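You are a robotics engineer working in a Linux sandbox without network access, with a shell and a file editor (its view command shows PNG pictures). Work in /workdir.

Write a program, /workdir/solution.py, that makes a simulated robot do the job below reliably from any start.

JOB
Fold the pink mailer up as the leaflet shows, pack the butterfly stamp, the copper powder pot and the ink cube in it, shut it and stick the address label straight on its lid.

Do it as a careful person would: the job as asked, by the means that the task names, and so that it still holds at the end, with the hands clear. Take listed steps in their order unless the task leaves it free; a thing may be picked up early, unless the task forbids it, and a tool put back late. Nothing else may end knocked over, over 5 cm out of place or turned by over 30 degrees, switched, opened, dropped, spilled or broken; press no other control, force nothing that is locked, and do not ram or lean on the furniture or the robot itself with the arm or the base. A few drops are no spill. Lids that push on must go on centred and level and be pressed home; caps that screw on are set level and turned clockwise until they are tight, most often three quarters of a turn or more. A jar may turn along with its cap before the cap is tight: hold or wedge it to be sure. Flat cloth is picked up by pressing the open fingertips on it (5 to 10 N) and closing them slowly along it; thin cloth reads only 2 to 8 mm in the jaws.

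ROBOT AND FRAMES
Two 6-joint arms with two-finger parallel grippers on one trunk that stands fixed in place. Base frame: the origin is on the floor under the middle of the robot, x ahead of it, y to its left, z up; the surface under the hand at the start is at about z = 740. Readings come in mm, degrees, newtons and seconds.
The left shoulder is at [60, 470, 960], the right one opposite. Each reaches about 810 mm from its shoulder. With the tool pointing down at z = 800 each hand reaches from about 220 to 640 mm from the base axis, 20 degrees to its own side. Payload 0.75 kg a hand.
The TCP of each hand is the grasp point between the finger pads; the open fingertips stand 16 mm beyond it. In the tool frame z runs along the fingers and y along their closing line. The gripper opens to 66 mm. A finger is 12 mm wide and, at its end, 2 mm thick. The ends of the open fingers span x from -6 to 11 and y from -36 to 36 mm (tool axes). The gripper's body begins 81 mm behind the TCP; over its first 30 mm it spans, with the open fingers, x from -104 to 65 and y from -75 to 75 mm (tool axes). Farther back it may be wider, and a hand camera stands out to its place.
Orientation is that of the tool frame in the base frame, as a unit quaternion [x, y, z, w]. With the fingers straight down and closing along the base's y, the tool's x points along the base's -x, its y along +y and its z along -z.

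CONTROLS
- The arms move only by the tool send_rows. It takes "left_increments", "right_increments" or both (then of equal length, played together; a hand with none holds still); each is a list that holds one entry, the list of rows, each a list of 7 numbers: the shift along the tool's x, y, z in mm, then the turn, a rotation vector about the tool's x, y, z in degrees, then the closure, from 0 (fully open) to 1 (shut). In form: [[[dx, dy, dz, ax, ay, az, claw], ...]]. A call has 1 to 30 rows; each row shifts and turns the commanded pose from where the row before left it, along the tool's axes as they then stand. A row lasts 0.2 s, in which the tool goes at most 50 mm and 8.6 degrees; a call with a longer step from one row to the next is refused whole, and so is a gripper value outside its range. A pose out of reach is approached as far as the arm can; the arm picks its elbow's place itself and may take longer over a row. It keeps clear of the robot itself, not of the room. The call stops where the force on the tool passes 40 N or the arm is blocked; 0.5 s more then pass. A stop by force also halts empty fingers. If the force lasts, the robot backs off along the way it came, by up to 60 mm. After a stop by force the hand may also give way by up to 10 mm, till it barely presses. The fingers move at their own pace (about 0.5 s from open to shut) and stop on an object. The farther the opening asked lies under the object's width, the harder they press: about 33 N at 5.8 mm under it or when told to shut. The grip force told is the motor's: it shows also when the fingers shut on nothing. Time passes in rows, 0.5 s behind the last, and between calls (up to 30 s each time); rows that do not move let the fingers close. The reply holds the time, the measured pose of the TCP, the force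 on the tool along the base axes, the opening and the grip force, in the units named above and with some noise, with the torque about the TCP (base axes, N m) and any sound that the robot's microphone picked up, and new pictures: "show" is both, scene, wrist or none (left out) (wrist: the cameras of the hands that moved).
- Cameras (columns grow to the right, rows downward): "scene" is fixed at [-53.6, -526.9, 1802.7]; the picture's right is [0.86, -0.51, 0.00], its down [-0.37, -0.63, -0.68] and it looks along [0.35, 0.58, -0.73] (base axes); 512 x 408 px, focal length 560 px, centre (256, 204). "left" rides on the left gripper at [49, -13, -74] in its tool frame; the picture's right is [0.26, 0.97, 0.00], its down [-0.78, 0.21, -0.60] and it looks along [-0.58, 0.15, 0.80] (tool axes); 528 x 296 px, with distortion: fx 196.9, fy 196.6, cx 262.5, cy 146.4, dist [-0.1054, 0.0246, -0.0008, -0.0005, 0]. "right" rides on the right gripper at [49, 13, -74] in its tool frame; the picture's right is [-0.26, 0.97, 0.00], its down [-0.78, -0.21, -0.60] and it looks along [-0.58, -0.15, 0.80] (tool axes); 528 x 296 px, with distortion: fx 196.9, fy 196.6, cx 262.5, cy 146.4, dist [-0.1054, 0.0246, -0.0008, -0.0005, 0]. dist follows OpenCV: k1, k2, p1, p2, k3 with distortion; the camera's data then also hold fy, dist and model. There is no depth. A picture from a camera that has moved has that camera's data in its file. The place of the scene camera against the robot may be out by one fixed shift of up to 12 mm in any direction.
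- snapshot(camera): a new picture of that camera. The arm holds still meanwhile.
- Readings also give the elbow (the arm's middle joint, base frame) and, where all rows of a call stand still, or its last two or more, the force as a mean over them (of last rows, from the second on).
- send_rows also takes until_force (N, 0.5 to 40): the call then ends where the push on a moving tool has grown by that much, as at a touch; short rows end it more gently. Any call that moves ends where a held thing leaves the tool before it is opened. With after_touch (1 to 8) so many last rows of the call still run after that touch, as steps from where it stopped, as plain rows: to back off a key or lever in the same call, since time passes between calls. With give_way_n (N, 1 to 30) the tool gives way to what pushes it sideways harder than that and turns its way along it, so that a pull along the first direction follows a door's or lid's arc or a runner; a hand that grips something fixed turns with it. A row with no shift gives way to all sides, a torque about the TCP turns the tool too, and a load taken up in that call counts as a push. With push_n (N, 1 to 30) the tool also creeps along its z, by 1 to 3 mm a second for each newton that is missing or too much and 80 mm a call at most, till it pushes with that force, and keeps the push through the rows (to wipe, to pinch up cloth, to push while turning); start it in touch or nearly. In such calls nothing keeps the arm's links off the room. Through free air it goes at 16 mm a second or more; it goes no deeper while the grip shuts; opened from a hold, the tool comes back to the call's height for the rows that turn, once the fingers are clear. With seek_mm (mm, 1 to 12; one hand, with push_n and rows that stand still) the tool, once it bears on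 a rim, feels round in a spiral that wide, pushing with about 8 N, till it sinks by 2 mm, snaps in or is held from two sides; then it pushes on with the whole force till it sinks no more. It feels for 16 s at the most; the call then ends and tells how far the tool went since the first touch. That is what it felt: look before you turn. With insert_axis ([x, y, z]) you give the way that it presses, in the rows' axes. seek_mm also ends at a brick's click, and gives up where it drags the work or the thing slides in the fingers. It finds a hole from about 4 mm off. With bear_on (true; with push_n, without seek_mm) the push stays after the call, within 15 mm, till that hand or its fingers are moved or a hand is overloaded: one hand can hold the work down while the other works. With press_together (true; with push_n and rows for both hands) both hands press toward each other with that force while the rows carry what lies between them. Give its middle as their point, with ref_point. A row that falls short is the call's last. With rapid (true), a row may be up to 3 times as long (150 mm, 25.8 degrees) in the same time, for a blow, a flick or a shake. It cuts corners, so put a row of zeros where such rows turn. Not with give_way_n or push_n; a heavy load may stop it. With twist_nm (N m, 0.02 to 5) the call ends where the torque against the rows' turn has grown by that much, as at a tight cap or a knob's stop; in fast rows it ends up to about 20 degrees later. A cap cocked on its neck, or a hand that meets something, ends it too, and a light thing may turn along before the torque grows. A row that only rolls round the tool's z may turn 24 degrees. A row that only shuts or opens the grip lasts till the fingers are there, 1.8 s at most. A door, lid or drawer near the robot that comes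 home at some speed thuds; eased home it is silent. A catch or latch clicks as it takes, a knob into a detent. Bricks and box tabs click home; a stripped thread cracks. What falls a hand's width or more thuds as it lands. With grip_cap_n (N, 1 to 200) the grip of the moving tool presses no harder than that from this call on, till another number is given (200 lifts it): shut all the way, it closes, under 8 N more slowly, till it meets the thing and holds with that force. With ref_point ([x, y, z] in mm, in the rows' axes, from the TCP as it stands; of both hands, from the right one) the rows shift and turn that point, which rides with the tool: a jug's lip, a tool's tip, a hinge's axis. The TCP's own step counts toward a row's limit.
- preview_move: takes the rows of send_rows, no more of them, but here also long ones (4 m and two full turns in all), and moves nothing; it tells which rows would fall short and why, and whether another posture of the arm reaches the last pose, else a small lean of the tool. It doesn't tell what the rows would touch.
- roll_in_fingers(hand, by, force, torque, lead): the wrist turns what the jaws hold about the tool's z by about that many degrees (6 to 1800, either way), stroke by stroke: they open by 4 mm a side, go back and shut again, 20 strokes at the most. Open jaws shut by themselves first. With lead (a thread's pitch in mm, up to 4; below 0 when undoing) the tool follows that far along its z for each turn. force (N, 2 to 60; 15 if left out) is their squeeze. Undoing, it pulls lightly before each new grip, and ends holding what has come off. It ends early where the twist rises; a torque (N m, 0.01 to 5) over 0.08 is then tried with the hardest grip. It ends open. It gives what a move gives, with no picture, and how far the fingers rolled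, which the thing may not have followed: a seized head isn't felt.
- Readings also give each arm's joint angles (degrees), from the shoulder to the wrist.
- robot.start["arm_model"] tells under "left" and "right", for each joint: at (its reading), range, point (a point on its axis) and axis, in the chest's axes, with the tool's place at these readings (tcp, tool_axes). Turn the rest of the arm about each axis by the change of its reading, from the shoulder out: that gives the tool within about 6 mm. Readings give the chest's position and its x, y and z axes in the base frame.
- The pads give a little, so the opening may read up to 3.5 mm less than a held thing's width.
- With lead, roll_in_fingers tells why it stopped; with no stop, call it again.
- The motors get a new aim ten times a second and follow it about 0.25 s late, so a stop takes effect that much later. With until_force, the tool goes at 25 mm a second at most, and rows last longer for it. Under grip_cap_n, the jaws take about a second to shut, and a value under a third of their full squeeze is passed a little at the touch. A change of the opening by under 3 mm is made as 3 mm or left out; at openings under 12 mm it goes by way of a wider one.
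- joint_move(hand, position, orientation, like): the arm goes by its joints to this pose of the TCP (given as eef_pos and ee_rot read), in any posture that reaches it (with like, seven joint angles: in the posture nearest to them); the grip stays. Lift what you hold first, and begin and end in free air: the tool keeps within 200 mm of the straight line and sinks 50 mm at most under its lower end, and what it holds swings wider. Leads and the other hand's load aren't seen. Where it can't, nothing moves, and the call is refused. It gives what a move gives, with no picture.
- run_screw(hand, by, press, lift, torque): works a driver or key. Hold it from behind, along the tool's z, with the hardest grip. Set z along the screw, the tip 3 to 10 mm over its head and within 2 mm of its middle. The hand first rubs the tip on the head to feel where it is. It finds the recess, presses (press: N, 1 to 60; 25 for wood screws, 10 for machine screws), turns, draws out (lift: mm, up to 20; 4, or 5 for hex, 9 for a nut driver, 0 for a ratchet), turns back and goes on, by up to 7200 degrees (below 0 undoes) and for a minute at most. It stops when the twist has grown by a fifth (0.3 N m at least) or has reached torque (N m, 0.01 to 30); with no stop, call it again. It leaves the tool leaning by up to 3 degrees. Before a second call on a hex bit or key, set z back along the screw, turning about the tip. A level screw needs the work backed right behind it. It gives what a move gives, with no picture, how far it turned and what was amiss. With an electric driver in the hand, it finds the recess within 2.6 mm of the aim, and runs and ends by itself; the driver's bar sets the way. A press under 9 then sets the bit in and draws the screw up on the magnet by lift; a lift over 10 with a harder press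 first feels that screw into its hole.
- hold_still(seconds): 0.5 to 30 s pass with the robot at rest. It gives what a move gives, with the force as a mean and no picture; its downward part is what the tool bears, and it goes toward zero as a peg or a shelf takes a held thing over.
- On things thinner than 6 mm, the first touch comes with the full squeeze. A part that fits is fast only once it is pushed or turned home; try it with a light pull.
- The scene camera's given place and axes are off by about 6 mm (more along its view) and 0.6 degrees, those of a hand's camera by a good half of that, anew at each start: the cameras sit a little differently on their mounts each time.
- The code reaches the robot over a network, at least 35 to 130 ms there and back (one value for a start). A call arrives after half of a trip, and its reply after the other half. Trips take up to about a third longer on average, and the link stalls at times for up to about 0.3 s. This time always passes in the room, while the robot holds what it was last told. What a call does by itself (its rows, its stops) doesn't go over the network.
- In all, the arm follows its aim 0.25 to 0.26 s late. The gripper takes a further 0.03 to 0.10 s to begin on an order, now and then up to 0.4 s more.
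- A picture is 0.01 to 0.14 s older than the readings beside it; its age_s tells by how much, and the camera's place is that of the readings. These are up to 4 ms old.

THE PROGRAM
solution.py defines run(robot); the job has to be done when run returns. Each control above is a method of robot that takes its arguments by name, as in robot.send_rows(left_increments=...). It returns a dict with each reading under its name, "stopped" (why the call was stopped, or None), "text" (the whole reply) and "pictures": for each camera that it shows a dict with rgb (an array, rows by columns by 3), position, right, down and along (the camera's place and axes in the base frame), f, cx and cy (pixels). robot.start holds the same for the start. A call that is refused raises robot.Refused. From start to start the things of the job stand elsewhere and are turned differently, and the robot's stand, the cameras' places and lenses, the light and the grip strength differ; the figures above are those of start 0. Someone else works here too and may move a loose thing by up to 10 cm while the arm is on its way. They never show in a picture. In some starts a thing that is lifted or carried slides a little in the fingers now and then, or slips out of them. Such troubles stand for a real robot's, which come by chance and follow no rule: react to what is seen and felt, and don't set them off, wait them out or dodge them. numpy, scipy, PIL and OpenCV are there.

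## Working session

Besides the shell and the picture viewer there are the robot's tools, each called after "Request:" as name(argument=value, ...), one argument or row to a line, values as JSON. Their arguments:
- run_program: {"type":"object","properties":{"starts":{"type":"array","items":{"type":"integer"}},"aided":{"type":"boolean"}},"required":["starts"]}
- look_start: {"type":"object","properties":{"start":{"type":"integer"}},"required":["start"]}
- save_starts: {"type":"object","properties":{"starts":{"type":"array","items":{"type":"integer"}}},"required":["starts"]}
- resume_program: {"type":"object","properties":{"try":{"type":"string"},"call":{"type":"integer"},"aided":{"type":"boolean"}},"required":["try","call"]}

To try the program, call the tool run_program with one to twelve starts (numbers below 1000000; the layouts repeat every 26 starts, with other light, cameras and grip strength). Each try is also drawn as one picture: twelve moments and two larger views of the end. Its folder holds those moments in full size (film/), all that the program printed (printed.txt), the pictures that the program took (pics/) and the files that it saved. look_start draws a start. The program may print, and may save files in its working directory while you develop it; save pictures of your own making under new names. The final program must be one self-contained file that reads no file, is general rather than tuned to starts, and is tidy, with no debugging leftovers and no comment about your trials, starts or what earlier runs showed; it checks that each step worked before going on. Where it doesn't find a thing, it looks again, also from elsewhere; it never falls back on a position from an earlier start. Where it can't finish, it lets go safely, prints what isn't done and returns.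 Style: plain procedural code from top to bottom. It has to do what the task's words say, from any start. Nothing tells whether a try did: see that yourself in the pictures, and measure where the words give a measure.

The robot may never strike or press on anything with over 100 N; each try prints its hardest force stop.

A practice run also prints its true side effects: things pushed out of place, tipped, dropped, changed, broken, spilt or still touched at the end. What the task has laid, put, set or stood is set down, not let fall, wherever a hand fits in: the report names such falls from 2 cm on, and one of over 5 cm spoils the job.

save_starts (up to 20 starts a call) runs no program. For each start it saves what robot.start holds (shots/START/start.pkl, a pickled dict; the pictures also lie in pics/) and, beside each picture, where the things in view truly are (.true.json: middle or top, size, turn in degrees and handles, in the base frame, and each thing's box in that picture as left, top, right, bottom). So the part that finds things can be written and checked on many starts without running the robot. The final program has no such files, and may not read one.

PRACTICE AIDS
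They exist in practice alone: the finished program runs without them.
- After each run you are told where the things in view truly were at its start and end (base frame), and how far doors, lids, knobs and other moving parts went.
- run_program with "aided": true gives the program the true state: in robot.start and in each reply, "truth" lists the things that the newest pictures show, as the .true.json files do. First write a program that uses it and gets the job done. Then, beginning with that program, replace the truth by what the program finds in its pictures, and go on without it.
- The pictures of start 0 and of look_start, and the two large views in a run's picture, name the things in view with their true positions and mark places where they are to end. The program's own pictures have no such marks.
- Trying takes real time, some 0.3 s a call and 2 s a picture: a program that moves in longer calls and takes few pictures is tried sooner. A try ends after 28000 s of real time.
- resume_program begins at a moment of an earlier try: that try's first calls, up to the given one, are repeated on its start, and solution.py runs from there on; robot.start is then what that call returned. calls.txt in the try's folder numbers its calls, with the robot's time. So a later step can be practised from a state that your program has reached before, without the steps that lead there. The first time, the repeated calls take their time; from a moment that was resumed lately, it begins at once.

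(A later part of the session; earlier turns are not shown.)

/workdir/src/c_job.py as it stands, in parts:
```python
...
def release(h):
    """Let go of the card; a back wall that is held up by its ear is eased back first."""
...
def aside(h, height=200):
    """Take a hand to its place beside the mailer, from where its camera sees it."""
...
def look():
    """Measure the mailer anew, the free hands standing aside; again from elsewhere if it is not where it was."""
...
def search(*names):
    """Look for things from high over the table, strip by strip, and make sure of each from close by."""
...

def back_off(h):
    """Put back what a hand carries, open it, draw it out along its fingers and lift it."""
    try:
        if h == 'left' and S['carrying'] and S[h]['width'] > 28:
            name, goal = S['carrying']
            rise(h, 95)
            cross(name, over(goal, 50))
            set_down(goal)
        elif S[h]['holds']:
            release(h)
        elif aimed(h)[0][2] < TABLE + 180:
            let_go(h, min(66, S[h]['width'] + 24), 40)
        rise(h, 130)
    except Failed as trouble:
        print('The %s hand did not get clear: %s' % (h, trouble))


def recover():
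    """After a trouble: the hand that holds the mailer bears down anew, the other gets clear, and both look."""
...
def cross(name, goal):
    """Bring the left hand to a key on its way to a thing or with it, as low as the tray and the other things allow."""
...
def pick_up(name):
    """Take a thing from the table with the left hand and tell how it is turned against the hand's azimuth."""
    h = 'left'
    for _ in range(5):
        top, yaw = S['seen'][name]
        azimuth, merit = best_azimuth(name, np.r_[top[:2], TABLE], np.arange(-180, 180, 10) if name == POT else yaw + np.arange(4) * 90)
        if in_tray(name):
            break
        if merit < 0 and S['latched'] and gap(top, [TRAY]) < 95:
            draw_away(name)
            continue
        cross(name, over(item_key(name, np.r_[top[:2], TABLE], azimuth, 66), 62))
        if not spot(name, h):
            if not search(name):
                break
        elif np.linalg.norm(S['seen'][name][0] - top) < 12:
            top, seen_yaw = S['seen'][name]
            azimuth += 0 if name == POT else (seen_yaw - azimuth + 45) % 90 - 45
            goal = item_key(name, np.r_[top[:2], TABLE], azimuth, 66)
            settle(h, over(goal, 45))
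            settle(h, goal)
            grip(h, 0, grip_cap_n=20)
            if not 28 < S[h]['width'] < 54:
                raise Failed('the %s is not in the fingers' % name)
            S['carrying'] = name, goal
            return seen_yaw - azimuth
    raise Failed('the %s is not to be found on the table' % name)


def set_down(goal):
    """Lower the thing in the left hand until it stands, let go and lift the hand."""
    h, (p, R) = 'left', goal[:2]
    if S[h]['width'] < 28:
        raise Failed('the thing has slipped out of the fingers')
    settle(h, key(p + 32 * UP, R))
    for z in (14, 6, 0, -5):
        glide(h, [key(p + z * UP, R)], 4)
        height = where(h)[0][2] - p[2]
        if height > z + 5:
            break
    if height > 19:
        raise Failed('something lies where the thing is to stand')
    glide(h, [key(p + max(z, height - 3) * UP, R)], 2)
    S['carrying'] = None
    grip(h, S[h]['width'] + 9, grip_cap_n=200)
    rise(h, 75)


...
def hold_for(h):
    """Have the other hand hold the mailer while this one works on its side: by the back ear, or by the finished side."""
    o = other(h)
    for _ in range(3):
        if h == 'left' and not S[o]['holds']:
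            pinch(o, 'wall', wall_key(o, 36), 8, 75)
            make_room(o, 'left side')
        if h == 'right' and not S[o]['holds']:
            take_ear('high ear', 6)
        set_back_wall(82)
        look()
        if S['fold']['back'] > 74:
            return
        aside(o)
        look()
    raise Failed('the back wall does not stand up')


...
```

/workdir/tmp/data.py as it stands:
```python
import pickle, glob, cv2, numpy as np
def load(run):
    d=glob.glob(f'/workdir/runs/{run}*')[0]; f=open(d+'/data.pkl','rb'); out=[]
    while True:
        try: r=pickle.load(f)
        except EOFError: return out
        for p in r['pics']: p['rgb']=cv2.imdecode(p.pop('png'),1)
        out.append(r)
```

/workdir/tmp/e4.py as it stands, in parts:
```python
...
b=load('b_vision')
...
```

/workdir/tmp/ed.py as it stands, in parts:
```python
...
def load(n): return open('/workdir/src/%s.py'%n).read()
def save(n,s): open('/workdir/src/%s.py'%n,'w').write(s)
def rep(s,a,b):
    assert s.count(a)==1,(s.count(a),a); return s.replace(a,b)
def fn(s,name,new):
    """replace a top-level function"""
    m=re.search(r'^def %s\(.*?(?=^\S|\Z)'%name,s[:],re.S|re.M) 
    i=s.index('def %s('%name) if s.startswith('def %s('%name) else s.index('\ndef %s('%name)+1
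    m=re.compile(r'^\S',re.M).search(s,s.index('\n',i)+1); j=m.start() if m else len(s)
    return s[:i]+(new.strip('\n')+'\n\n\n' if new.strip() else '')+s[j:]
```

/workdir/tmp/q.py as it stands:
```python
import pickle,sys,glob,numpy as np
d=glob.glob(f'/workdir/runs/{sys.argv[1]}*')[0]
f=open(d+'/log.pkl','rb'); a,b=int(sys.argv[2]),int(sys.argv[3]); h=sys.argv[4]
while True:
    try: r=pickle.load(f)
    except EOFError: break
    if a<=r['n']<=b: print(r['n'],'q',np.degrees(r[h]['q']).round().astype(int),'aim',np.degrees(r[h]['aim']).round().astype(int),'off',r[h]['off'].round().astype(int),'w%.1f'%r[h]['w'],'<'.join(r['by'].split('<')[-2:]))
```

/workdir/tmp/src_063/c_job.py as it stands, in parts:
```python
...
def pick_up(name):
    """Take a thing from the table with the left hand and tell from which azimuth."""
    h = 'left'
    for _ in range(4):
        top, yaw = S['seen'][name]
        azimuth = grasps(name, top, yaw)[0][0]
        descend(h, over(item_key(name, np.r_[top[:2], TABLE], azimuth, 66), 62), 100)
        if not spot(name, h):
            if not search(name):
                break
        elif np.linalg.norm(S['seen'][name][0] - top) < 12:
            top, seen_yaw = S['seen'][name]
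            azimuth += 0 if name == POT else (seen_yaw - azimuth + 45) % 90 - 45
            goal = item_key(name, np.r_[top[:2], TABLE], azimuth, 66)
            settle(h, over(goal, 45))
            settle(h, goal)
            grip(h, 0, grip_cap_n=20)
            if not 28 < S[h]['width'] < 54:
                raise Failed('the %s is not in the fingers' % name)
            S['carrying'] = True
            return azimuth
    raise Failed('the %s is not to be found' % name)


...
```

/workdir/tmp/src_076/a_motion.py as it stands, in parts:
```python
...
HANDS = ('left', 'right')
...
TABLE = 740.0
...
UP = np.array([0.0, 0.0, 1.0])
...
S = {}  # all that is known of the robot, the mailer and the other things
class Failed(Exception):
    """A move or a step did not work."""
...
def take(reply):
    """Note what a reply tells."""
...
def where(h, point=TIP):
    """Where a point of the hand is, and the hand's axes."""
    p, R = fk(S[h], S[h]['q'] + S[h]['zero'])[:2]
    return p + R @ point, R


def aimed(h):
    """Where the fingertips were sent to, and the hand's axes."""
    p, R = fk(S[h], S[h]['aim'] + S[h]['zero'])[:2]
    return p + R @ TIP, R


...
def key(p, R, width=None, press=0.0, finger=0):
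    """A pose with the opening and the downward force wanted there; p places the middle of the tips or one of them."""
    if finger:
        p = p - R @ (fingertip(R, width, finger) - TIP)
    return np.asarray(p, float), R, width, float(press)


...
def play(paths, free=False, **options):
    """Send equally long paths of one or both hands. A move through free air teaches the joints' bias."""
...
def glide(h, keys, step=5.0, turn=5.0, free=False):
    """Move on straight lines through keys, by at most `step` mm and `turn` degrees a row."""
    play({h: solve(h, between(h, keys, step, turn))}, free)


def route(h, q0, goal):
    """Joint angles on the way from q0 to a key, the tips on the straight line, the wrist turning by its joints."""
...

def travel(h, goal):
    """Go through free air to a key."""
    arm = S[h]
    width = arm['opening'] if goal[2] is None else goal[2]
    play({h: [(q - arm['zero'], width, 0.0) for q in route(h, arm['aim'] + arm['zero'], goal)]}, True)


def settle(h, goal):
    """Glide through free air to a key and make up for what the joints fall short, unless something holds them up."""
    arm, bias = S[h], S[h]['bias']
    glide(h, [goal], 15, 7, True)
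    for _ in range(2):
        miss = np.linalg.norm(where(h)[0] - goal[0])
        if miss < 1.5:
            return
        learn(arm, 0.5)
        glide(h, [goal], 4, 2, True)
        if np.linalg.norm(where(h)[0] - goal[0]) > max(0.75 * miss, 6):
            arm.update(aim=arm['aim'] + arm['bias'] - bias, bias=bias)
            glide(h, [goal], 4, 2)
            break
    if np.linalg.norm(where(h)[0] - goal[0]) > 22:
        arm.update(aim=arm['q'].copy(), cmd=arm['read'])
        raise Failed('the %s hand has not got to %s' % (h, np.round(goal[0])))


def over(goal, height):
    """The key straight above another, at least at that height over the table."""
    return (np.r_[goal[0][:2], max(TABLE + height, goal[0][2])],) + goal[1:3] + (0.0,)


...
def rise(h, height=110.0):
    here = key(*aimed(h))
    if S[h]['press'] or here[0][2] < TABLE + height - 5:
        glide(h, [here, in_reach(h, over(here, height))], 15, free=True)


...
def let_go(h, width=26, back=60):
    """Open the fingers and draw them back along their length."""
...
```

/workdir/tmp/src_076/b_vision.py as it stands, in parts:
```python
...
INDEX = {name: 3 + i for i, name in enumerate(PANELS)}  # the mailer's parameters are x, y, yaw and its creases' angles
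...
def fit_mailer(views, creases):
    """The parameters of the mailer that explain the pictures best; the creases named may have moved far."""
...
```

```bash
cd /workdir && python3 tmp/q.py 076_start4 661 680 right | cut -c1-190; sed -n '/^def locate/,/^def find_blank/p' src/b_vision.py; sed -n '/^def fit_mailer/,/^def confirmed/p' src/b_vision.py | head -70
```

```text
662 q [ 33 -14 146   1   1 -74] aim [ 27 -14 153  -5 -14 -87] off [-36  -8   8] w40.0 descend<take_label:1892
663 q [ 34 -11 152  12 -10 -87] aim [ 27  -5 155  -2 -25 -90] off [-29 -22  11] w40.0 descend<take_label:1892
664 q [ 35  -9 153  12 -10 -86] aim [ 27  -5 155  -2 -25 -90] off [-31 -27  -2] w40.0 descend<take_label:1892
665 q [ 35 -10 152  13 -10 -88] aim [ 27  -5 155  -2 -25 -90] off [-27 -24   5] w40.0 descend<take_label:1892
666 q [ 33 -11 154  13 -12 -93] aim [ 35 -10 152  13 -10 -88] off [15  1 -1] w40.0 
667 q [ 33 -11 154  13 -13 -92] aim [ 35 -10 152  13 -10 -88] off [14  1  0] w64.0 
668 q [  32  -23  158   47   -5 -128] aim [  34  -23  156   61   -2 -136] off [23  1 -6] w64.0 
669 q [ 46   4 108   3  52 -18] aim [ 48   4 106   6  54 -16] off [21 14 -5] w64.0 
676 q [ 26 -14 153  -6 -15 -87] aim [ 27 -14 153  -5 -14 -87] off [3 1 1] w40.0 descend<take_label:1892
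677 q [ 27  -5 155  -1 -25 -91] aim [ 27  -5 155  -2 -25 -90] off [0 0 3] w40.0 descend<take_label:1892
678 q [ 27  -5 155  -1 -24 -90] aim [ 27  -5 155  -2 -25 -90] off [0 0 0] w40.0 descend<take_label:1892
680 q [ 26   6 156  -1 -36 -91] aim [ 26   6 155  -2 -36 -91] off [2 0 0] w40.0 descend<take_label:1896
def locate(hands):
    """Measure the mailer's place and the creases that are being worked on with the cameras of some hands."""
    views = [read_card(view(h)) for h in hands]
    x = fit_mailer(views, S['creases'])
    if confirmed(views, x) < 0.6:
        return False
    S['place'] = np.r_[x[:2], wrap(x[2])]
    S['fold'].update({name: x[INDEX[name]] for name in S['creases']})
    S['fold']['base'] = max(S['fold']['base'], 0)
    return True


def find_blank():
def fit_mailer(views, creases):
    """The parameters of the mailer that explain the pictures best; the creases named may have moved far."""
    prior = believed(creases)
    starts = prior[0], fit_creases(views, prior[0], prior, creases)
    options = [fit_creases(views, fit_place(views, x, prior), prior, creases) for x in starts[:1 + np.any(starts[0] != starts[1])]]
    x = min(options, key=lambda y: cost(unlike(views, y, 4), y, prior))
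    free = [0, 1, 2] + [INDEX[name] for name in PANELS if name in creases or name not in S['latched'] + ['base']]
    for k, rounds in ((4, 4), (2, 3), (1, 2)):
        x = refine(views, x, prior, free, k, rounds)
    return x


def locate(hands):
    """Measure the mailer's place and the creases that are being worked on with the cameras of some hands."""
    views = [read_card(view(h)) for h in hands]
    x = fit_mailer(views, S['creases'])
    if confirmed(views, x) < 0.6:
        return False
    S['place'] = np.r_[x[:2], wrap(x[2])]
    S['fold'].update({name: x[INDEX[name]] for name in S['creases']})
    S['fold']['base'] = max(S['fold']['base'], 0)
    return True


def find_blank():
    """Find the flat blank anywhere in front of the robot."""
    pics = [view(h) for h in HANDS]
    for pic in pics:
        S[pic['hand']]['pink'] = card_colour(pic['rgb'])
    views, prior = [read_card(pic) for pic in pics], believed()
    x = scan(views, prior[0], prior, 0, np.mgrid[240:561:40, -200:241:40, -180:180:20].reshape(3, -1).T)
    x = fit_place(views, x, prior, 40)
    S['place'] = np.r_[x[:2], wrap(x[2])]
    return confirmed(views, x) > 0.6


def on_blank(pic, c, C, place):
    D = pic['rays'] @ C.T
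    t = (TABLE + CARD - c[2]) / np.minimum(D[:, 2], -1e-2)
    P = (c + D * t[:, None] - [place[0], place[1], 0]) @ Rz(place[2])
    return P[:, :2], t * np.linalg.norm(pic['rays'], axis=1) / pic['f']


def fit_camera(pic, place):
    """Pose of the camera from the outline of the flat blank, and its information matrix."""
    c, C = camera(pic)
    x = np.zeros(6)
    W = np.diag([15.0 ** -2] * 3 + [0.08 ** -2] * 3)
    steps = np.diag([1e-2] * 3 + [1e-4] * 3)
    for scale in (14, 12, 10, 8, 6, 4, 3, 2, 2, 1.5, 1, 1, 1, 1):
        P, px = on_blank(pic, c + x[:3], rotv(x[3:]) @ C, place)
        d, j = RIM_TREE.query(P)
        r = ((P - RIM[j]) * RIM_NORMAL[j]).sum(1) / px
        J = np.stack([((on_blank(pic, c + (x + e)[:3], rotv((x + e)[3:]) @ C, place)[0] - P) * RIM_NORMAL[j]).sum(1) / px / e.max()
                      for e in steps], 1)
        w = 1 / (1 + (d / px / scale) ** 2) ** 2 / scale ** 2 / 2
        H = J.T @ (J * w[:, None])
        x -= np.linalg.solve(H + W, J.T @ (w * r) + W @ x)
    return c + x[:3], rotv(x[3:]) @ C, H, int(np.sum(d / px < 1))


def calibrate(pics):
    """Joint zeros, camera mounts and the blank's place from pictures of the flat blank."""
    seen, prior = [], believed()
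    for h in HANDS:
        S[h]['pink'] = np.median([card_colour(pic['rgb']) for pic in pics if pic['hand'] == h])
    for pic in pics:
        place = fit_place([read_card(pic)], prior[0], prior, 60)[:3]
        pic['rays'] = rays(pic, pink_edge(pic['rgb'], S[pic['hand']]['pink']))
        c, C, H, count = fit_camera(pic, place)
```

```bash
cd /workdir && cat > tmp/offs.py <<'E'
import pickle, sys, glob, numpy as np
def recs(p):
    out=[]
    with open(p,'rb') as f:
        while True:
            try: out.append(pickle.load(f))
            except EOFError: return out
for d in sorted(glob.glob('runs/07[46]_start*')):
    R=recs(d+'/log.pkl')
    for h in ('left','right'):
        for i,r in enumerate(R[:-1]):
            a=r[h]; b=R[i+1][h]
            moved = i>0 and np.abs(R[i-1][h]['aim']-a['aim']).max()>0.01
            same = np.abs(b['aim']-a['aim']).max()<0.05 and np.abs(b['q']-a['q']).max()>0.1   # more rows of the same play follow
            if moved and not same and a['press']==0 and np.linalg.norm(a['off'])>17 and r['by'].split('<')[0] in ('travel','descend','aside','park','inspect','search','survey','settle','cross','look','pin'):
                print(d[5:], r['n'], h[0], a['off'].round(), 'q5 %.0f->%.0f'%(np.degrees(R[i-1][h]['q'][4]), np.degrees(a['q'][4])), 'dq', np.degrees(a['q']-a['aim']).round(), r['by'][:40])
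E
python3 tmp/offs.py | wc -l; python3 tmp/offs.py | head -50
```

```text
4
074_start0 667 r [136. -22.  26.] q5 -17->-6 dq [ -22.  -30.   45. -121.  -58.  132.] travel<descend<stick_label:1905
074_start3 456 l [-62. -29. -23.] q5 50->43 dq [-4.  1.  3.  3.  8. 50.] travel<descend<cross<pack:1751
074_start6 641 r [ 19.   7. -25.] q5 22->51 dq [-1.  3.  1. -2.  2.  2.] travel<descend<stick_label:1905
076_start4 662 r [-36.  -8.   8.] q5 54->1 dq [ 7. -1. -7.  6. 15. 13.] travel<descend<take_label:1892
```

```bash
cd /workdir && for d in runs/07[46]_start*; do awk -v d=${d#runs/} '/== 13 /{f=1} /== 16 /{f=0} f && /\| (crease_side|roll_side)/ {b="?"; e=""; for(i=1;i<=NF;i++){if($i ~ /^B=/) b=$i; if($i ~ /^B~/) e=$i}; s=s" "b e} END{print d, s}' $d/notes.txt; done; cat tmp/vlib.py | head -40; cat tmp/ed.py
```

```text
074_start0  B=84 B=89 B=79 B=89
074_start11  B=81 B=88 B=79 B=88
074_start19  B=82 B=87 B=76 B=87
074_start3  B=83 B=89 B=79 B=89
074_start6  B=82 B=86 B=76 B=86
074_start9  B=82 B=86 B=75 B=88
076_start12  B=82 B=84 B=75 B=88
076_start17  B=82 B=89 B=79 B=89
076_start18  B=82 B=82 B=71 ?B~22 B=60 ?B~19 B=64 ?B~17 B=64 ?B~15 B=52 ?B~7 B=39 ?B~40 B=81 B=88
076_start21  B=82 B=89 B=79 B=88
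076_start24  B=82 B=89 B=78 B=88
076_start25  B=82 B=88 B=78 B=87
076_start4  B=82 B=82 B=72 ?B~42 B=81 B=88
import sys, pickle, glob, time, numpy as np, cv2
sys.path.insert(0,'/workdir/tmp')
from data import load as load_run
G={'__name__':'sol'}
src=''.join(open('/workdir/src/%s.py'%n).read() for n in ('a_motion','b_vision','c_job','dev'))
exec(compile(src,'sol','exec'),G)
globals().update({k:v for k,v in G.items() if not k.startswith('__')})
def enter(r):
    S.clear(); S.update(r['arms']); S.update(place=np.array(r['place']),fold=dict(r['fold']),seen=dict(r['seen']))
    if r['gauge'] is not None: S['gauge']=r['gauge']
def truths(D):
    """best guess of the true place and fold at each locate record"""
    out={}; last={}
    for i,r in enumerate(D):
        if r['kind']!='locate': continue
        enter(r); place,fold=true_state(r['T'])
        out[i]=(place if place is not None else r['place'], dict(r['fold'],**fold), set(fold))
    return out
def mont(items,cols,out,sc=1):
    ims=[]
    for t,im in items:
        im=np.ascontiguousarray(im[...,::-1]); im=cv2.resize(im,None,fx=sc,fy=sc,interpolation=cv2.INTER_AREA if sc<1 else cv2.INTER_NEAREST); cv2.putText(im,t,(4,14),0,0.5,(0,255,255),1); ims.append(im)
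    H=max(i.shape[0] for i in ims);W=max(i.shape[1] for i in ims)
    ims=[cv2.copyMakeBorder(i,0,H-i.shape[0],0,W-i.shape[1],0) for i in ims]
    while len(ims)%cols: ims.append(ims[0]*0)
    cv2.imwrite(out,np.vstack([np.hstack(ims[i:i+cols]) for i in range(0,len(ims),cols)]))
RUNS=sorted(d.split('/')[-2] for d in glob.glob('/workdir/runs/*/data.pkl'))
import re
def load(n): return open('/workdir/src/%s.py'%n).read()
def save(n,s): open('/workdir/src/%s.py'%n,'w').write(s)
def rep(s,a,b):
    assert s.count(a)==1,(s.count(a),a); return s.replace(a,b)
def fn(s,name,new):
    """replace a top-level function"""
    m=re.search(r'^def %s\(.*?(?=^\S|\Z)'%name,s[:],re.S|re.M) 
    i=s.index('def %s('%name) if s.startswith('def %s('%name) else s.index('\ndef %s('%name)+1
    m=re.compile(r'^\S',re.M).search(s,s.index('\n',i)+1); j=m.start() if m else len(s)
    return s[:i]+(new.strip('\n')+'\n\n\n' if new.strip() else '')+s[j:]
```

```bash
cd /workdir && cat > tmp/sd.py <<'E'
import pickle, sys, glob, numpy as np
from offs_lib import recs
for d in sorted(glob.glob(sys.argv[1])):
    R=recs(d+'/log.pkl'); line=[]
    for r in R:
        if r['by'].startswith('set_down'):
            a=r['left']; line.append('%.0f/%+.0f'%(a['tip'][2],a['off'][2]))
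        elif line:
            print(d[5:], ' '.join(line[-8:])); line=[]
E
sed -n '1,7p' tmp/offs.py > tmp/offs_lib.py; cd tmp && sed -i 's#sys.argv\[1\]#"../"+sys.argv[1]#; s#d\[5:\]#d[8:]#' sd.py && python3 sd.py 'runs/076_start*'
```

```text
(no output)
```

```bash
cd /workdir/tmp && sed -i "s#r\['by'\].startswith('set_down')#'set_down' in r['by']#" sd.py && python3 sd.py 'runs/076_start*' | head -30; cat offs_lib.py; ls ../runs | tail -3
```

```text
076_start12 38/-4 25/+0 19/+2 13/+2 10/+5 10/+3 10/+2 74/-1
076_start12 46/+0 28/-0 18/-1 15/+1 14/+5 14/+3 14/+3 71/-4
076_start12 40/-3 27/+2 18/+1 14/+3 13/+7 13/+3 13/+3 74/-1
076_start17 42/-1 25/+0 17/-0 11/+1 10/+4 10/+3 10/+3 72/-3
076_start17 46/+0 28/+0 18/-1 15/+2 13/+4 13/+3 13/+3 73/-2
076_start17 42/-1 26/+1 20/+3 15/+4 10/+5 10/+3 11/+3 73/-2
076_start18 36/-7 19/-6 12/-5 12/+1 12/+6 12/+3 11/+3 68/-7
076_start18 45/-1 45/-1 26/-2 20/+0 20/+6 18/+1 18/+1 70/-5
076_start18 42/-1 38/-5 27/+2 21/+4 16/+6 16/+3 17/+3 71/-4
076_start21 39/-4 39/-4 40/-2 30/+5
076_start21 46/+0 44/-2 44/-2 39/+11
076_start24 42/-0 24/-1 16/-1 12/+2 12/+6 12/+3 12/+3 71/-4
076_start24 46/+1 28/-0 21/+1 14/+1 14/+6 14/+3 14/+3 72/-3
076_start24 42/-0 26/+1 20/+3 13/+2 10/+4 10/+3 10/+3 69/-6
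076_start25 42/-1 25/+0 13/-4 13/+2 12/+7 13/+3 12/+3 70/-5
076_start25 45/-1 28/+1 20/+1 15/+1 15/+6 15/+3 13/+1 69/-6
076_start25 43/+0 26/+1 19/+2 13/+2 12/+7 13/+3 12/+3 71/-4
076_start4 43/+0 29/+4 21/+4 16/+5 9/+3 9/+3 9/+3 74/-1
076_start4 45/-0 28/-0 21/+1 14/+0 13/+4 12/+3 13/+3 71/-4
076_start4 42/-1 26/+2 21/+4 14/+4 9/+4 9/+3 9/+3 72/-3
import pickle, sys, glob, numpy as np
def recs(p):
    out=[]
    with open(p,'rb') as f:
        while True:
            try: out.append(pickle.load(f))
            except EOFError: return out
076_start24
076_start25
076_start4
```

```bash
cd /workdir/tmp && cat > e77.py <<'E'
from ed import *
s=load('a_motion')
s=fn(s,'travel','''
def travel(h, goal):
    """Go through free air to a key; an arm that falls short, as its wrist straightens, starts anew from where it is."""
    arm, bias = S[h], S[h]['bias']
    width = arm['opening'] if goal[2] is None else goal[2]
    for _ in range(3):
        play({h: [(q - arm['zero'], width, 0.0) for q in route(h, arm['aim'] + arm['zero'], goal)]}, True)
        if np.linalg.norm(where(h)[0] - goal[0]) < 30:
            return
        arm.update(aim=arm['q'].copy(), cmd=arm['read'], bias=bias)
    raise Failed('the %s hand has not got to %s' % (h, np.round(goal[0])))
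''')
s=rep(s,'''            row, stops = re.search(r'row (\\d+)', stopped), stops + 1
            moving = any(h + ' hand' in stopped for h in paths)
            if not row or stops > 2 or (S['carrying'] if 'left the tool' in stopped else moving):
''','''            row, slipped = re.search(r'row (\\d+)', stopped), 'left the tool' in stopped
            stops += 1 if slipped else 3  # card that slides off the fingers does no harm
            if not row or stops > 8 or (S['carrying'] if slipped else any(h + ' hand' in stopped for h in paths)):
''')
save('a_motion',s)
s=load('b_vision')
s=rep(s,'''    x = fit_mailer(views, S['creases'])
''','''    creases = S['creases']
    if S['fold']['back'] > 20 and not (S['latched'] or 'base' in creases or any(S[h]['press'] for h in HANDS)):
        creases = ['base'] + creases  # the lid's weight may rock a base up that nothing holds down
    x = fit_mailer(views, creases)
''')
s=rep(s,"{name: x[INDEX[name]] for name in S['creases']}","{name: x[INDEX[name]] for name in creases}")
save('b_vision',s)
s=load('c_job')
s=rep(s,"S['carrying'] = name, goal\n","S['carrying'] = name, key(*goal[:2])\n")
s=rep(s,'''    for z in (14, 6, 0, -5):
        glide(h, [key(p + z * UP, R)], 4)
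        height = where(h)[0][2] - p[2]
        if height > z + 5:
            break
''','''    glide(h, [key(p + 15 * UP, R)], 4)
    height = where(h)[0][2] - p[2]
    for z in (9, 3, -3, -9):
        glide(h, [key(p + z * UP, R)], 4)
        before, height = height, where(h)[0][2] - p[2]
        if height > z + 3 and before - height < 2.5:
            break
''')
s=fn(s,'back_off','''
def back_off(h):
    """Put back what a hand carries, open it, draw it out along its fingers and lift it."""
    for _ in range(3):
        try:
            if h == 'left' and S['carrying'] and S[h]['width'] > 28:
                name, goal = S['carrying']
                rise(h, 95)
                cross(name, over(goal, 50))
                set_down(goal)
            elif S[h]['holds']:
                release(h)
            elif aimed(h)[0][2] < TABLE + 180:
                let_go(h, min(66, S[h]['width'] + 24), 40)
            return rise(h, 130)
        except Failed as trouble:
            print('The %s hand did not get clear: %s' % (h, trouble))
''')
s=rep(s,'''    for _ in range(3):
        if h == 'left' and not S[o]['holds']:''','''    for _ in range(4):
        if h == 'left' and not S[o]['holds']:''')
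s=rep(s,'''            return
        aside(o)
        look()
    raise Failed('the back wall does not stand up')''','''            return
        if S['fold']['back'] > 60:  # the ear has slid in the fingers
            S['ear']['wall'] -= 80 - S['fold']['back']
        else:
            aside(o)
            look()
    raise Failed('the back wall does not stand up')''')
save('c_job',s)
E
python3 e77.py && cd .. && diff <(cat tmp/src_076/*.py) <(cat src/*.py) | grep -c '^[<>]'; cat mk.sh
```

```text
70
#!/bin/bash
# mk.sh [upto] [checkpoint] : dev build
cd /workdir; cat src/a_motion.py src/b_vision.py src/c_job.py src/dev.py > solution.py
[ -n "$1" ] && echo "UPTO = $1" >> solution.py
if [ -n "$2" ]; then echo "CK = '$(base64 -w0 $2)'" >> solution.py; python3 -c "import pickle,sys; d=pickle.load(open('$2','rb')); print('resume at call', d['n'])"; fi
python3 -m py_compile solution.py
```

```bash
cd /workdir && sed -n '1,250p' src/b_vision.py
```

```text
# ---------------------------------------------------------------- vision
HALF = [(0, 252.7), (54, 252.7), (62.2, 249.6), (68, 244.6), (71.6, 238.2), (73.1, 231), (73.2, 205.9), (78.2, 205.9),
        (78.2, 198.9), (121.8, 183.7), (121.8, 150.1), (113.9, 136.4), (105.7, 124.9), (97.5, 116.4), (88, 109.7),
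        (79, 106.7), (79, 105.3), (86, 105.3), (86, 103.3), (108.5, 101.5), (133.2, 87.2), (133.2, 58.6), (129.6, 54.4),
        (130, 53.2), (142.9, 53.2), (142.9, 49.5), (200.3, 46.2), (200.3, 9.2), (203.1, 7.2)]
HALF += [(x, -y) for x, y in HALF[:16:-1]] + [(11, -105.3), (9.5, -99.6), (5.5, -95.6), (0, -94.1)]


def edge_points(poly, step):
    P, N = [], []
    for a, b in zip(poly, poly[1:]):
        L = np.linalg.norm(b - a)
        n = max(1, int(L / step))
        P += [a + (b - a) * (i + 0.5) / n for i in range(n)]
        N += [[(a - b)[1] / L, (b - a)[0] / L]] * n
    return np.array(P), np.array(N)


BLANK = np.array(HALF + [(-x, y) for x, y in HALF[-2::-1]], float)
RIM, RIM_NORMAL = edge_points(BLANK, 0.5)
RIM_TREE = cKDTree(RIM)


def cam_pose(pic):
    return np.array(pic['position'], float), square(np.array([pic['right'], pic['down'], pic['along']]).T)


def project(pic, q):
    z = np.maximum(q[..., 2], 1e-3)
    x, y = q[..., 0] / z, q[..., 1] / z
    if 'dist' in pic:
        k1, k2, p1, p2, _ = pic['dist']
        r2 = np.minimum(x * x + y * y, 6)
        k = 1 + k1 * r2 + k2 * r2 * r2
        x, y = x * k + 2 * p1 * x * y + p2 * (r2 + 2 * x * x), y * k + p1 * (r2 + 2 * y * y) + 2 * p2 * x * y
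    return np.stack([pic['f'] * x + pic['cx'], pic.get('fy', pic['f']) * y + pic['cy']], -1)


def rays(pic, uv):
    uv = np.asarray(uv, float).reshape(-1, 2)
    x = xd = (uv[:, 0] - pic['cx']) / pic['f']
    y = yd = (uv[:, 1] - pic['cy']) / pic.get('fy', pic['f'])
    if 'dist' in pic:
        k1, k2, p1, p2, _ = pic['dist']
        for _ in range(20):
            r2 = x * x + y * y
            k = 1 + k1 * r2 + k2 * r2 * r2
            x, y = (xd - 2 * p1 * x * y - p2 * (r2 + 2 * x * x)) / k, (yd - p1 * (r2 + 2 * y * y) - 2 * p2 * x * y) / k
    return np.stack([x, y, np.ones_like(x)], -1)


def dark_mask(rgb):
    """Where a picture shows the robot or something else that is dark and colourless."""
    return cv2.morphologyEx((~lit(rgb, 0.42) & (colours(rgb)[1] < 0.25) | ~lit(rgb, 0.25)).astype(np.uint8), cv2.MORPH_OPEN, np.ones((3, 3)))


def colours(rgb):
    """How pink and how red each pixel is, whatever its brightness."""
    L = np.log(cv2.GaussianBlur(rgb.astype(np.float32), (0, 0), 0.7) + 6)
    return L[..., 2] + 0.6 * L[..., 0] - 1.6 * L[..., 1], L[..., 0] - L[..., 1]


def card_colour(rgb):
    """The pinkness of the card in a picture that shows much of the flat blank."""
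    pinkness = colours(rgb)[0][lit(rgb, 0.42)]
    return np.median(pinkness[pinkness > np.percentile(pinkness, 97) - 0.15])


def lit(rgb, share):
    v = cv2.GaussianBlur(rgb.max(-1).astype(np.float32), (0, 0), 0.7)
    return v > share * np.percentile(v, 85)


def card_share(rgb, level):
    """How much of each pixel is pink card; along its edges by the mix of the colours on either side."""
    mix = cv2.GaussianBlur(rgb.astype(np.float32) @ np.float32([0.45, -1.45, 1]), (0, 0), 0.6)
    pinkness, redness = colours(rgb)
    pink = cv2.morphologyEx(((pinkness > level - 0.14) & (redness > 0.1) & lit(rgb, 0.25)).astype(np.uint8), cv2.MORPH_OPEN, np.ones((3, 3)))
    core, near = cv2.erode(pink, np.ones((3, 3))), cv2.dilate(pink, np.ones((7, 7)))
    rest = 1 - np.maximum(near, cv2.dilate(dark_mask(rgb), np.ones((5, 5))))
    high, low = [cv2.GaussianBlur(mix * w, (0, 0), 4) / (cv2.GaussianBlur(w.astype(np.float32), (0, 0), 4) + 1e-6) for w in (core, rest)]
    share = np.clip((mix - low) / np.maximum(high - low, 4), 0, 1) * near
    return np.maximum(share, cv2.erode(pink, np.ones((5, 5))))


def pink_edge(rgb, level):
    """Points on the outline of the card."""
    big = cv2.resize(card_share(rgb, level), None, fx=4, fy=4, interpolation=cv2.INTER_LINEAR) > 0.5
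    lines = cv2.findContours(big.astype(np.uint8), cv2.RETR_EXTERNAL, cv2.CHAIN_APPROX_NONE)[0]
    uv = (np.vstack([[[0, 0]]] + [c[:, 0] for c in lines if cv2.contourArea(c) > 1000])[::8] + 0.5) / 4
    clear = cv2.erode(1 - dark_mask(rgb), np.ones((9, 9)), borderValue=0)
    return uv[clear[uv[:, 1].astype(int), uv[:, 0].astype(int)] > 0]


def view(h):
    """A new picture of a hand's camera with the arm's readings."""
    pic = dict(S['robot'].snapshot(camera=h)['pictures'][h])
    c, C = cam_pose(pic)
    p, R = S[h]['read']
    pic.update(hand=h, q=S[h]['q'].copy(), seat=(R.T @ (c - p), R.T @ C))
    return pic


def camera(pic, zero=None, mount=None):
    arm = S[pic['hand']]
    zero = arm['zero'] if zero is None else zero
    mount = arm['mount'] if mount is None else mount
    p, R = fk(arm, pic['q'] + zero)[:2]
    return p + R @ (pic['seat'][0] + mount[:3]), R @ rotv(mount[3:]) @ pic['seat'][1]


def make_panels():
    """Each panel: its parent, a point on its crease, the direction it lies in, and its outline on the flat blank."""
    def both(half):
        return half + [(-u, v) for u, v in half[::-1]]
    ear = [(84.8, 53.4), (129.6, 54.4), (133.2, 58.6), (133.2, 87.2), (108.5, 101.5), (84.8, 103.3)]
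    panels = {
        'base': (None, (0, 51.5), (0, -1), both([(88.2, -51.5), (88.2, 51.5)])),
        'front': ('base', (0, -51.5), (0, -1), both([(84.8, -51.5), (86, -105.3), (11, -105.3), (9.5, -99.6), (5.5, -95.6), (1, -94.1)])),
        'back': ('base', (0, 51.5), (0, 1), both([(84.8, 51.5), (86, 105.0)])),
        'lid': ('back', (0, 104.6), (0, 1), both([(78.6, 104.6), (78.2, 205.4)])),
        'tuck': ('lid', (0, 204.7), (0, 1), both([(73.2, 204.7), (73.1, 231), (71.6, 238.2), (68, 244.6), (62.2, 249.6), (54, 252.7)]))}
    for h, s in SIDE.items():
        for name, parent, crease, outline in (
                ('front ear', 'front', 84.8, [(u, -v) for u, v in ear]),
                ('back ear', 'back', 84.8, ear),
                ('outer', 'base', 88.2, [(88.2, -53.2), (142.2, -53.2), (142.2, 53.2), (88.2, 53.2)]),
                ('top', h + ' outer', 141.25, [(141.25, -49.5), (148.1, -49.2), (148.1, 49.2), (141.25, 49.5)]),
                ('inner', h + ' top', 148.1, [(148.1, -49.2), (200.3, -46.2), (200.3, -9.2), (203.1, -7.2), (203.1, 7.2),
                                              (200.3, 9.2), (200.3, 46.2), (148.1, 49.2)]),
                ('wing', 'lid', 76.8, [(76.8, 106.3), (88, 109.7), (97.5, 116.4), (105.7, 124.9), (113.9, 136.4), (121.8, 150.1),
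                                       (121.8, 183.7), (76.8, 199.4)])):
            panels[h + ' ' + name] = (parent, (s * crease, 0), (s, 0), [(s * u, v) for u, v in outline])
    return panels


PANELS = make_panels()
INDEX = {name: 3 + i for i, name in enumerate(PANELS)}  # the mailer's parameters are x, y, yaw and its creases' angles
NOISE = 12.0
PANEL_EDGE = {name: np.pad(edge_points(np.array(panel[3] + panel[3][:1], float), 3)[0], ((0, 0), (0, 1))) for name, panel in PANELS.items()}


def panel_frames(fold, place):
    """For each panel the turn and shift that take its flat (u, v, 0) to the base frame."""
    frames = {None: (Rz(place[2]), np.array([place[0], place[1], TABLE + CARD / 2]))}
    for name, (parent, crease, out, _) in PANELS.items():
        R, t = frames[parent]
        Q = rotv(np.radians(fold.get(name, 0.0)) * np.array([out[1], -out[0], 0]))
        c = np.array([crease[0], crease[1], 0])
        frames[name] = R @ Q, t + R @ (c - Q @ c)
    del frames[None]
    return frames


def panel_masks(outline):
    """A panel on the flat blank, one pixel a millimetre with u = v = 0 at (210, 110), softened for each coarseness."""
    fine = np.zeros((370 * 8, 420 * 8), np.uint8)
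    cv2.fillPoly(fine, [np.int32(np.round((np.array(outline) + [210.5, 110.5]) * 8 - 0.5))], 255)
    mask = cv2.resize(fine, (420, 370), interpolation=cv2.INTER_AREA).astype(np.float32) / 255
    return {k: cv2.GaussianBlur(mask, (0, 0), 0.8 * k) for k in (1, 2, 4)}


PANEL_MASKS = {name: panel_masks(panel[3]) for name, panel in PANELS.items()}


def shrunk(image, k):
    return cv2.resize(image, None, fx=1 / k, fy=1 / k, interpolation=cv2.INTER_AREA)


def read_card(pic):
    """A picture at coarseness 1, 2 and 4, with each pixel's ray, weight and weighted share of card."""
    card = card_share(pic['rgb'], S[pic['hand']]['pink'])
    weight = 1 - cv2.dilate(dark_mask(pic['rgb']), np.ones((5, 5))).astype(np.float32)
    rows, columns = card.shape
    D = rays(pic, np.mgrid[:columns, :rows].T + 0.5).reshape(rows, columns, 3).astype(np.float32)
    return {k: dict(pic, k=k, pose=camera(pic), rays=shrunk(D, k), weight=shrunk(weight, k), card=shrunk(card * weight, k)) for k in (1, 2, 4)}


def draw_mailer(pic, frames):
    """The share of card that each pixel would show."""
    c, C = pic['pose']
    card = np.zeros_like(pic['card'])
    for name, (R, t) in frames.items():
        uv = project(pic, (PANEL_EDGE[name][::4] @ R.T + t - c) @ C) / pic['k']
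        (x0, y0), (x1, y1) = np.maximum([uv.min(0) - 4, uv.max(0) + 5], 0).astype(int)
        box, eye = np.s_[y0:y1, x0:x1], (R.T @ (c - t)).astype(np.float32)
        if card[box].size and abs(eye[2]) > CARD:
            D = cv2.transform(pic['rays'][box], R.T @ C)
            k = -eye[2] / (D[..., 2] + 1e-9)
            card[box] += (k > 0) * cv2.remap(PANEL_MASKS[name][pic['k']], eye[0] + 210 + k * D[..., 0], eye[1] + 110 + k * D[..., 1], cv2.INTER_LINEAR)
    return np.minimum(card, 1)


def unlike(views, x, k, blur=0.8):
    """Pixel by pixel, how the mailer with place and angles x differs from the pictures."""
    frames = panel_frames(dict(zip(PANELS, x[3:])), x[:3])
    return k * np.concatenate([cv2.GaussianBlur(draw_mailer(v[k], frames) * v[k]['weight'] - v[k]['card'], (0, 0), blur).ravel() for v in views])


def cost(r, x, prior):
    return r @ r + NOISE * np.log1p(((x - prior[0]) / prior[1]) ** 2).sum()


def scan(views, x, prior, i, grid):
    """The best of x and of its variants that have the values of a grid from index i on."""
    options = [x] + [np.r_[x[:i], values, x[i + np.size(values):]] for values in grid]
    return min(options, key=lambda y: cost(unlike(views, y, 4), y, prior))


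def refine(views, x, prior, free, k, rounds, blur=0.8):
    """Damped Gauss-Newton steps on some of the parameters, each drawn toward what is expected of it."""
    r = unlike(views, x, k, blur)
    for _ in range(rounds):
        J = np.array([unlike(views, x + k * e, k, blur) - unlike(views, x - k * e, k, blur) for e in np.eye(len(x))[free]]) / (2 * k)
        pull = (NOISE / (prior[1] ** 2 + (x - prior[0]) ** 2))[free]
        step = np.zeros(len(x))
        step[free] = -np.linalg.solve(J @ J.T + np.diag(pull + 0.02), J @ r + pull * (x - prior[0])[free])
        options = [(r, x)] + [(unlike(views, x + f * step, k, blur), x + f * step) for f in (0.4, 1, 2)]
        r, better = min(options, key=lambda option: cost(*option, prior))
        x, change = better, np.abs(better - x).max()
        if change < 0.25 * k:
            break
    return x


def fit_place(views, x, prior, reach=100):
    x = scan(views, x, prior, 0, x[:2] + reach * np.mgrid[-1:1:9j, -1:1:9j].reshape(2, -1).T)
    x = scan(views, x, prior, 2, x[2] + np.arange(-40, 41, 8))
    return refine(views, x, prior, [0, 1, 2], 4, 8, 1.5)


def fit_creases(views, x, prior, creases):
    """Try each crease at all angles; the three of a side go together."""
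    for name in creases:
        grid = np.arange(0, 31, 5) if name == 'base' else np.arange(-40, 131, 8)
        if name.endswith('outer'):
            grid = [(a, min(0.7 * b, 90), max(0.3 * b, b - 90)) for a in range(0, 91, 10) for b in range(0, 181, 20)]
        if not name.endswith(('top', 'inner')):
            x = scan(views, x, prior, INDEX[name], grid)
    return x


def believed(creases=()):
    """The mailer's place and angles as last known, and how far each may be out."""
    return np.r_[S['place'], [S['fold'][name] for name in PANELS]], np.r_[15, 15, 6, [15 if name in creases else 2 for name in PANELS]]


def confirmed(views, x):
    """The share of the mailer's outline that the pictures fill with card."""
    drawn = [draw_mailer(v[2], panel_frames(dict(zip(PANELS, x[3:])), x[:3])) for v in views]
```

```bash
cd /workdir/tmp && cat > e78.py <<'E'
from ed import *
s=load('a_motion')
s=fn(s,'travel','''
def astray(h, p, limit):
    """Tell whether a hand has come to rest far from a point; its next move then starts from where it is."""
    if np.linalg.norm(where(h)[0] - p) > limit:
        take(S['robot'].hold_still(seconds=0.5))
    if np.linalg.norm(where(h)[0] - p) <= limit:
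        return False
    S[h].update(aim=S[h]['q'].copy(), cmd=S[h]['read'])
    return True


def travel(h, goal):
    """Go through free air to a key; the arm may fall short where its wrist straightens, and is then sent again."""
    arm, bias = S[h], S[h]['bias']
    width = arm['opening'] if goal[2] is None else goal[2]
    for _ in range(3):
        play({h: [(q - arm['zero'], width, 0.0) for q in route(h, arm['aim'] + arm['zero'], goal)]}, True)
        if not astray(h, goal[0], 30):
            return
        arm['bias'] = bias
    raise Failed('the %s hand has not got to %s' % (h, np.round(goal[0])))
''')
s=rep(s,'''    if np.linalg.norm(where(h)[0] - goal[0]) > 22:
        arm.update(aim=arm['q'].copy(), cmd=arm['read'])
''','''    if astray(h, goal[0], 22):
''')
save('a_motion',s)
E
python3 e78.py && cd .. && grep -n "def \|hold_still" dev/mock.py | head -20; ./mk.sh && python3 dev/mock.py 21 | tail -5
```

```text
6:def one(sn):
20:        def __init__(s): s.start=start; s.r=dict(start,text='t: 0 click'); s.n=0; s.pics=0
21:        def send_rows(s,**k):
36:        def snapshot(s,camera): s.pics+=1; return dict(s.r,pictures=start['pictures'])
38:    def checked(paths,free=False,**kw):
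66:    def pick_up(name):
72:    def descend(h,goal,height=110.0):
78:    def make_room(h,stage):
82:    def attempt(what,act,*a,tries):
83:        def named(*b): return act(*b)
86:    def callers():
21 e90/0 c70/0 e90/0 c50/0 e90/0 c50/0 calls 461 t 1158
```

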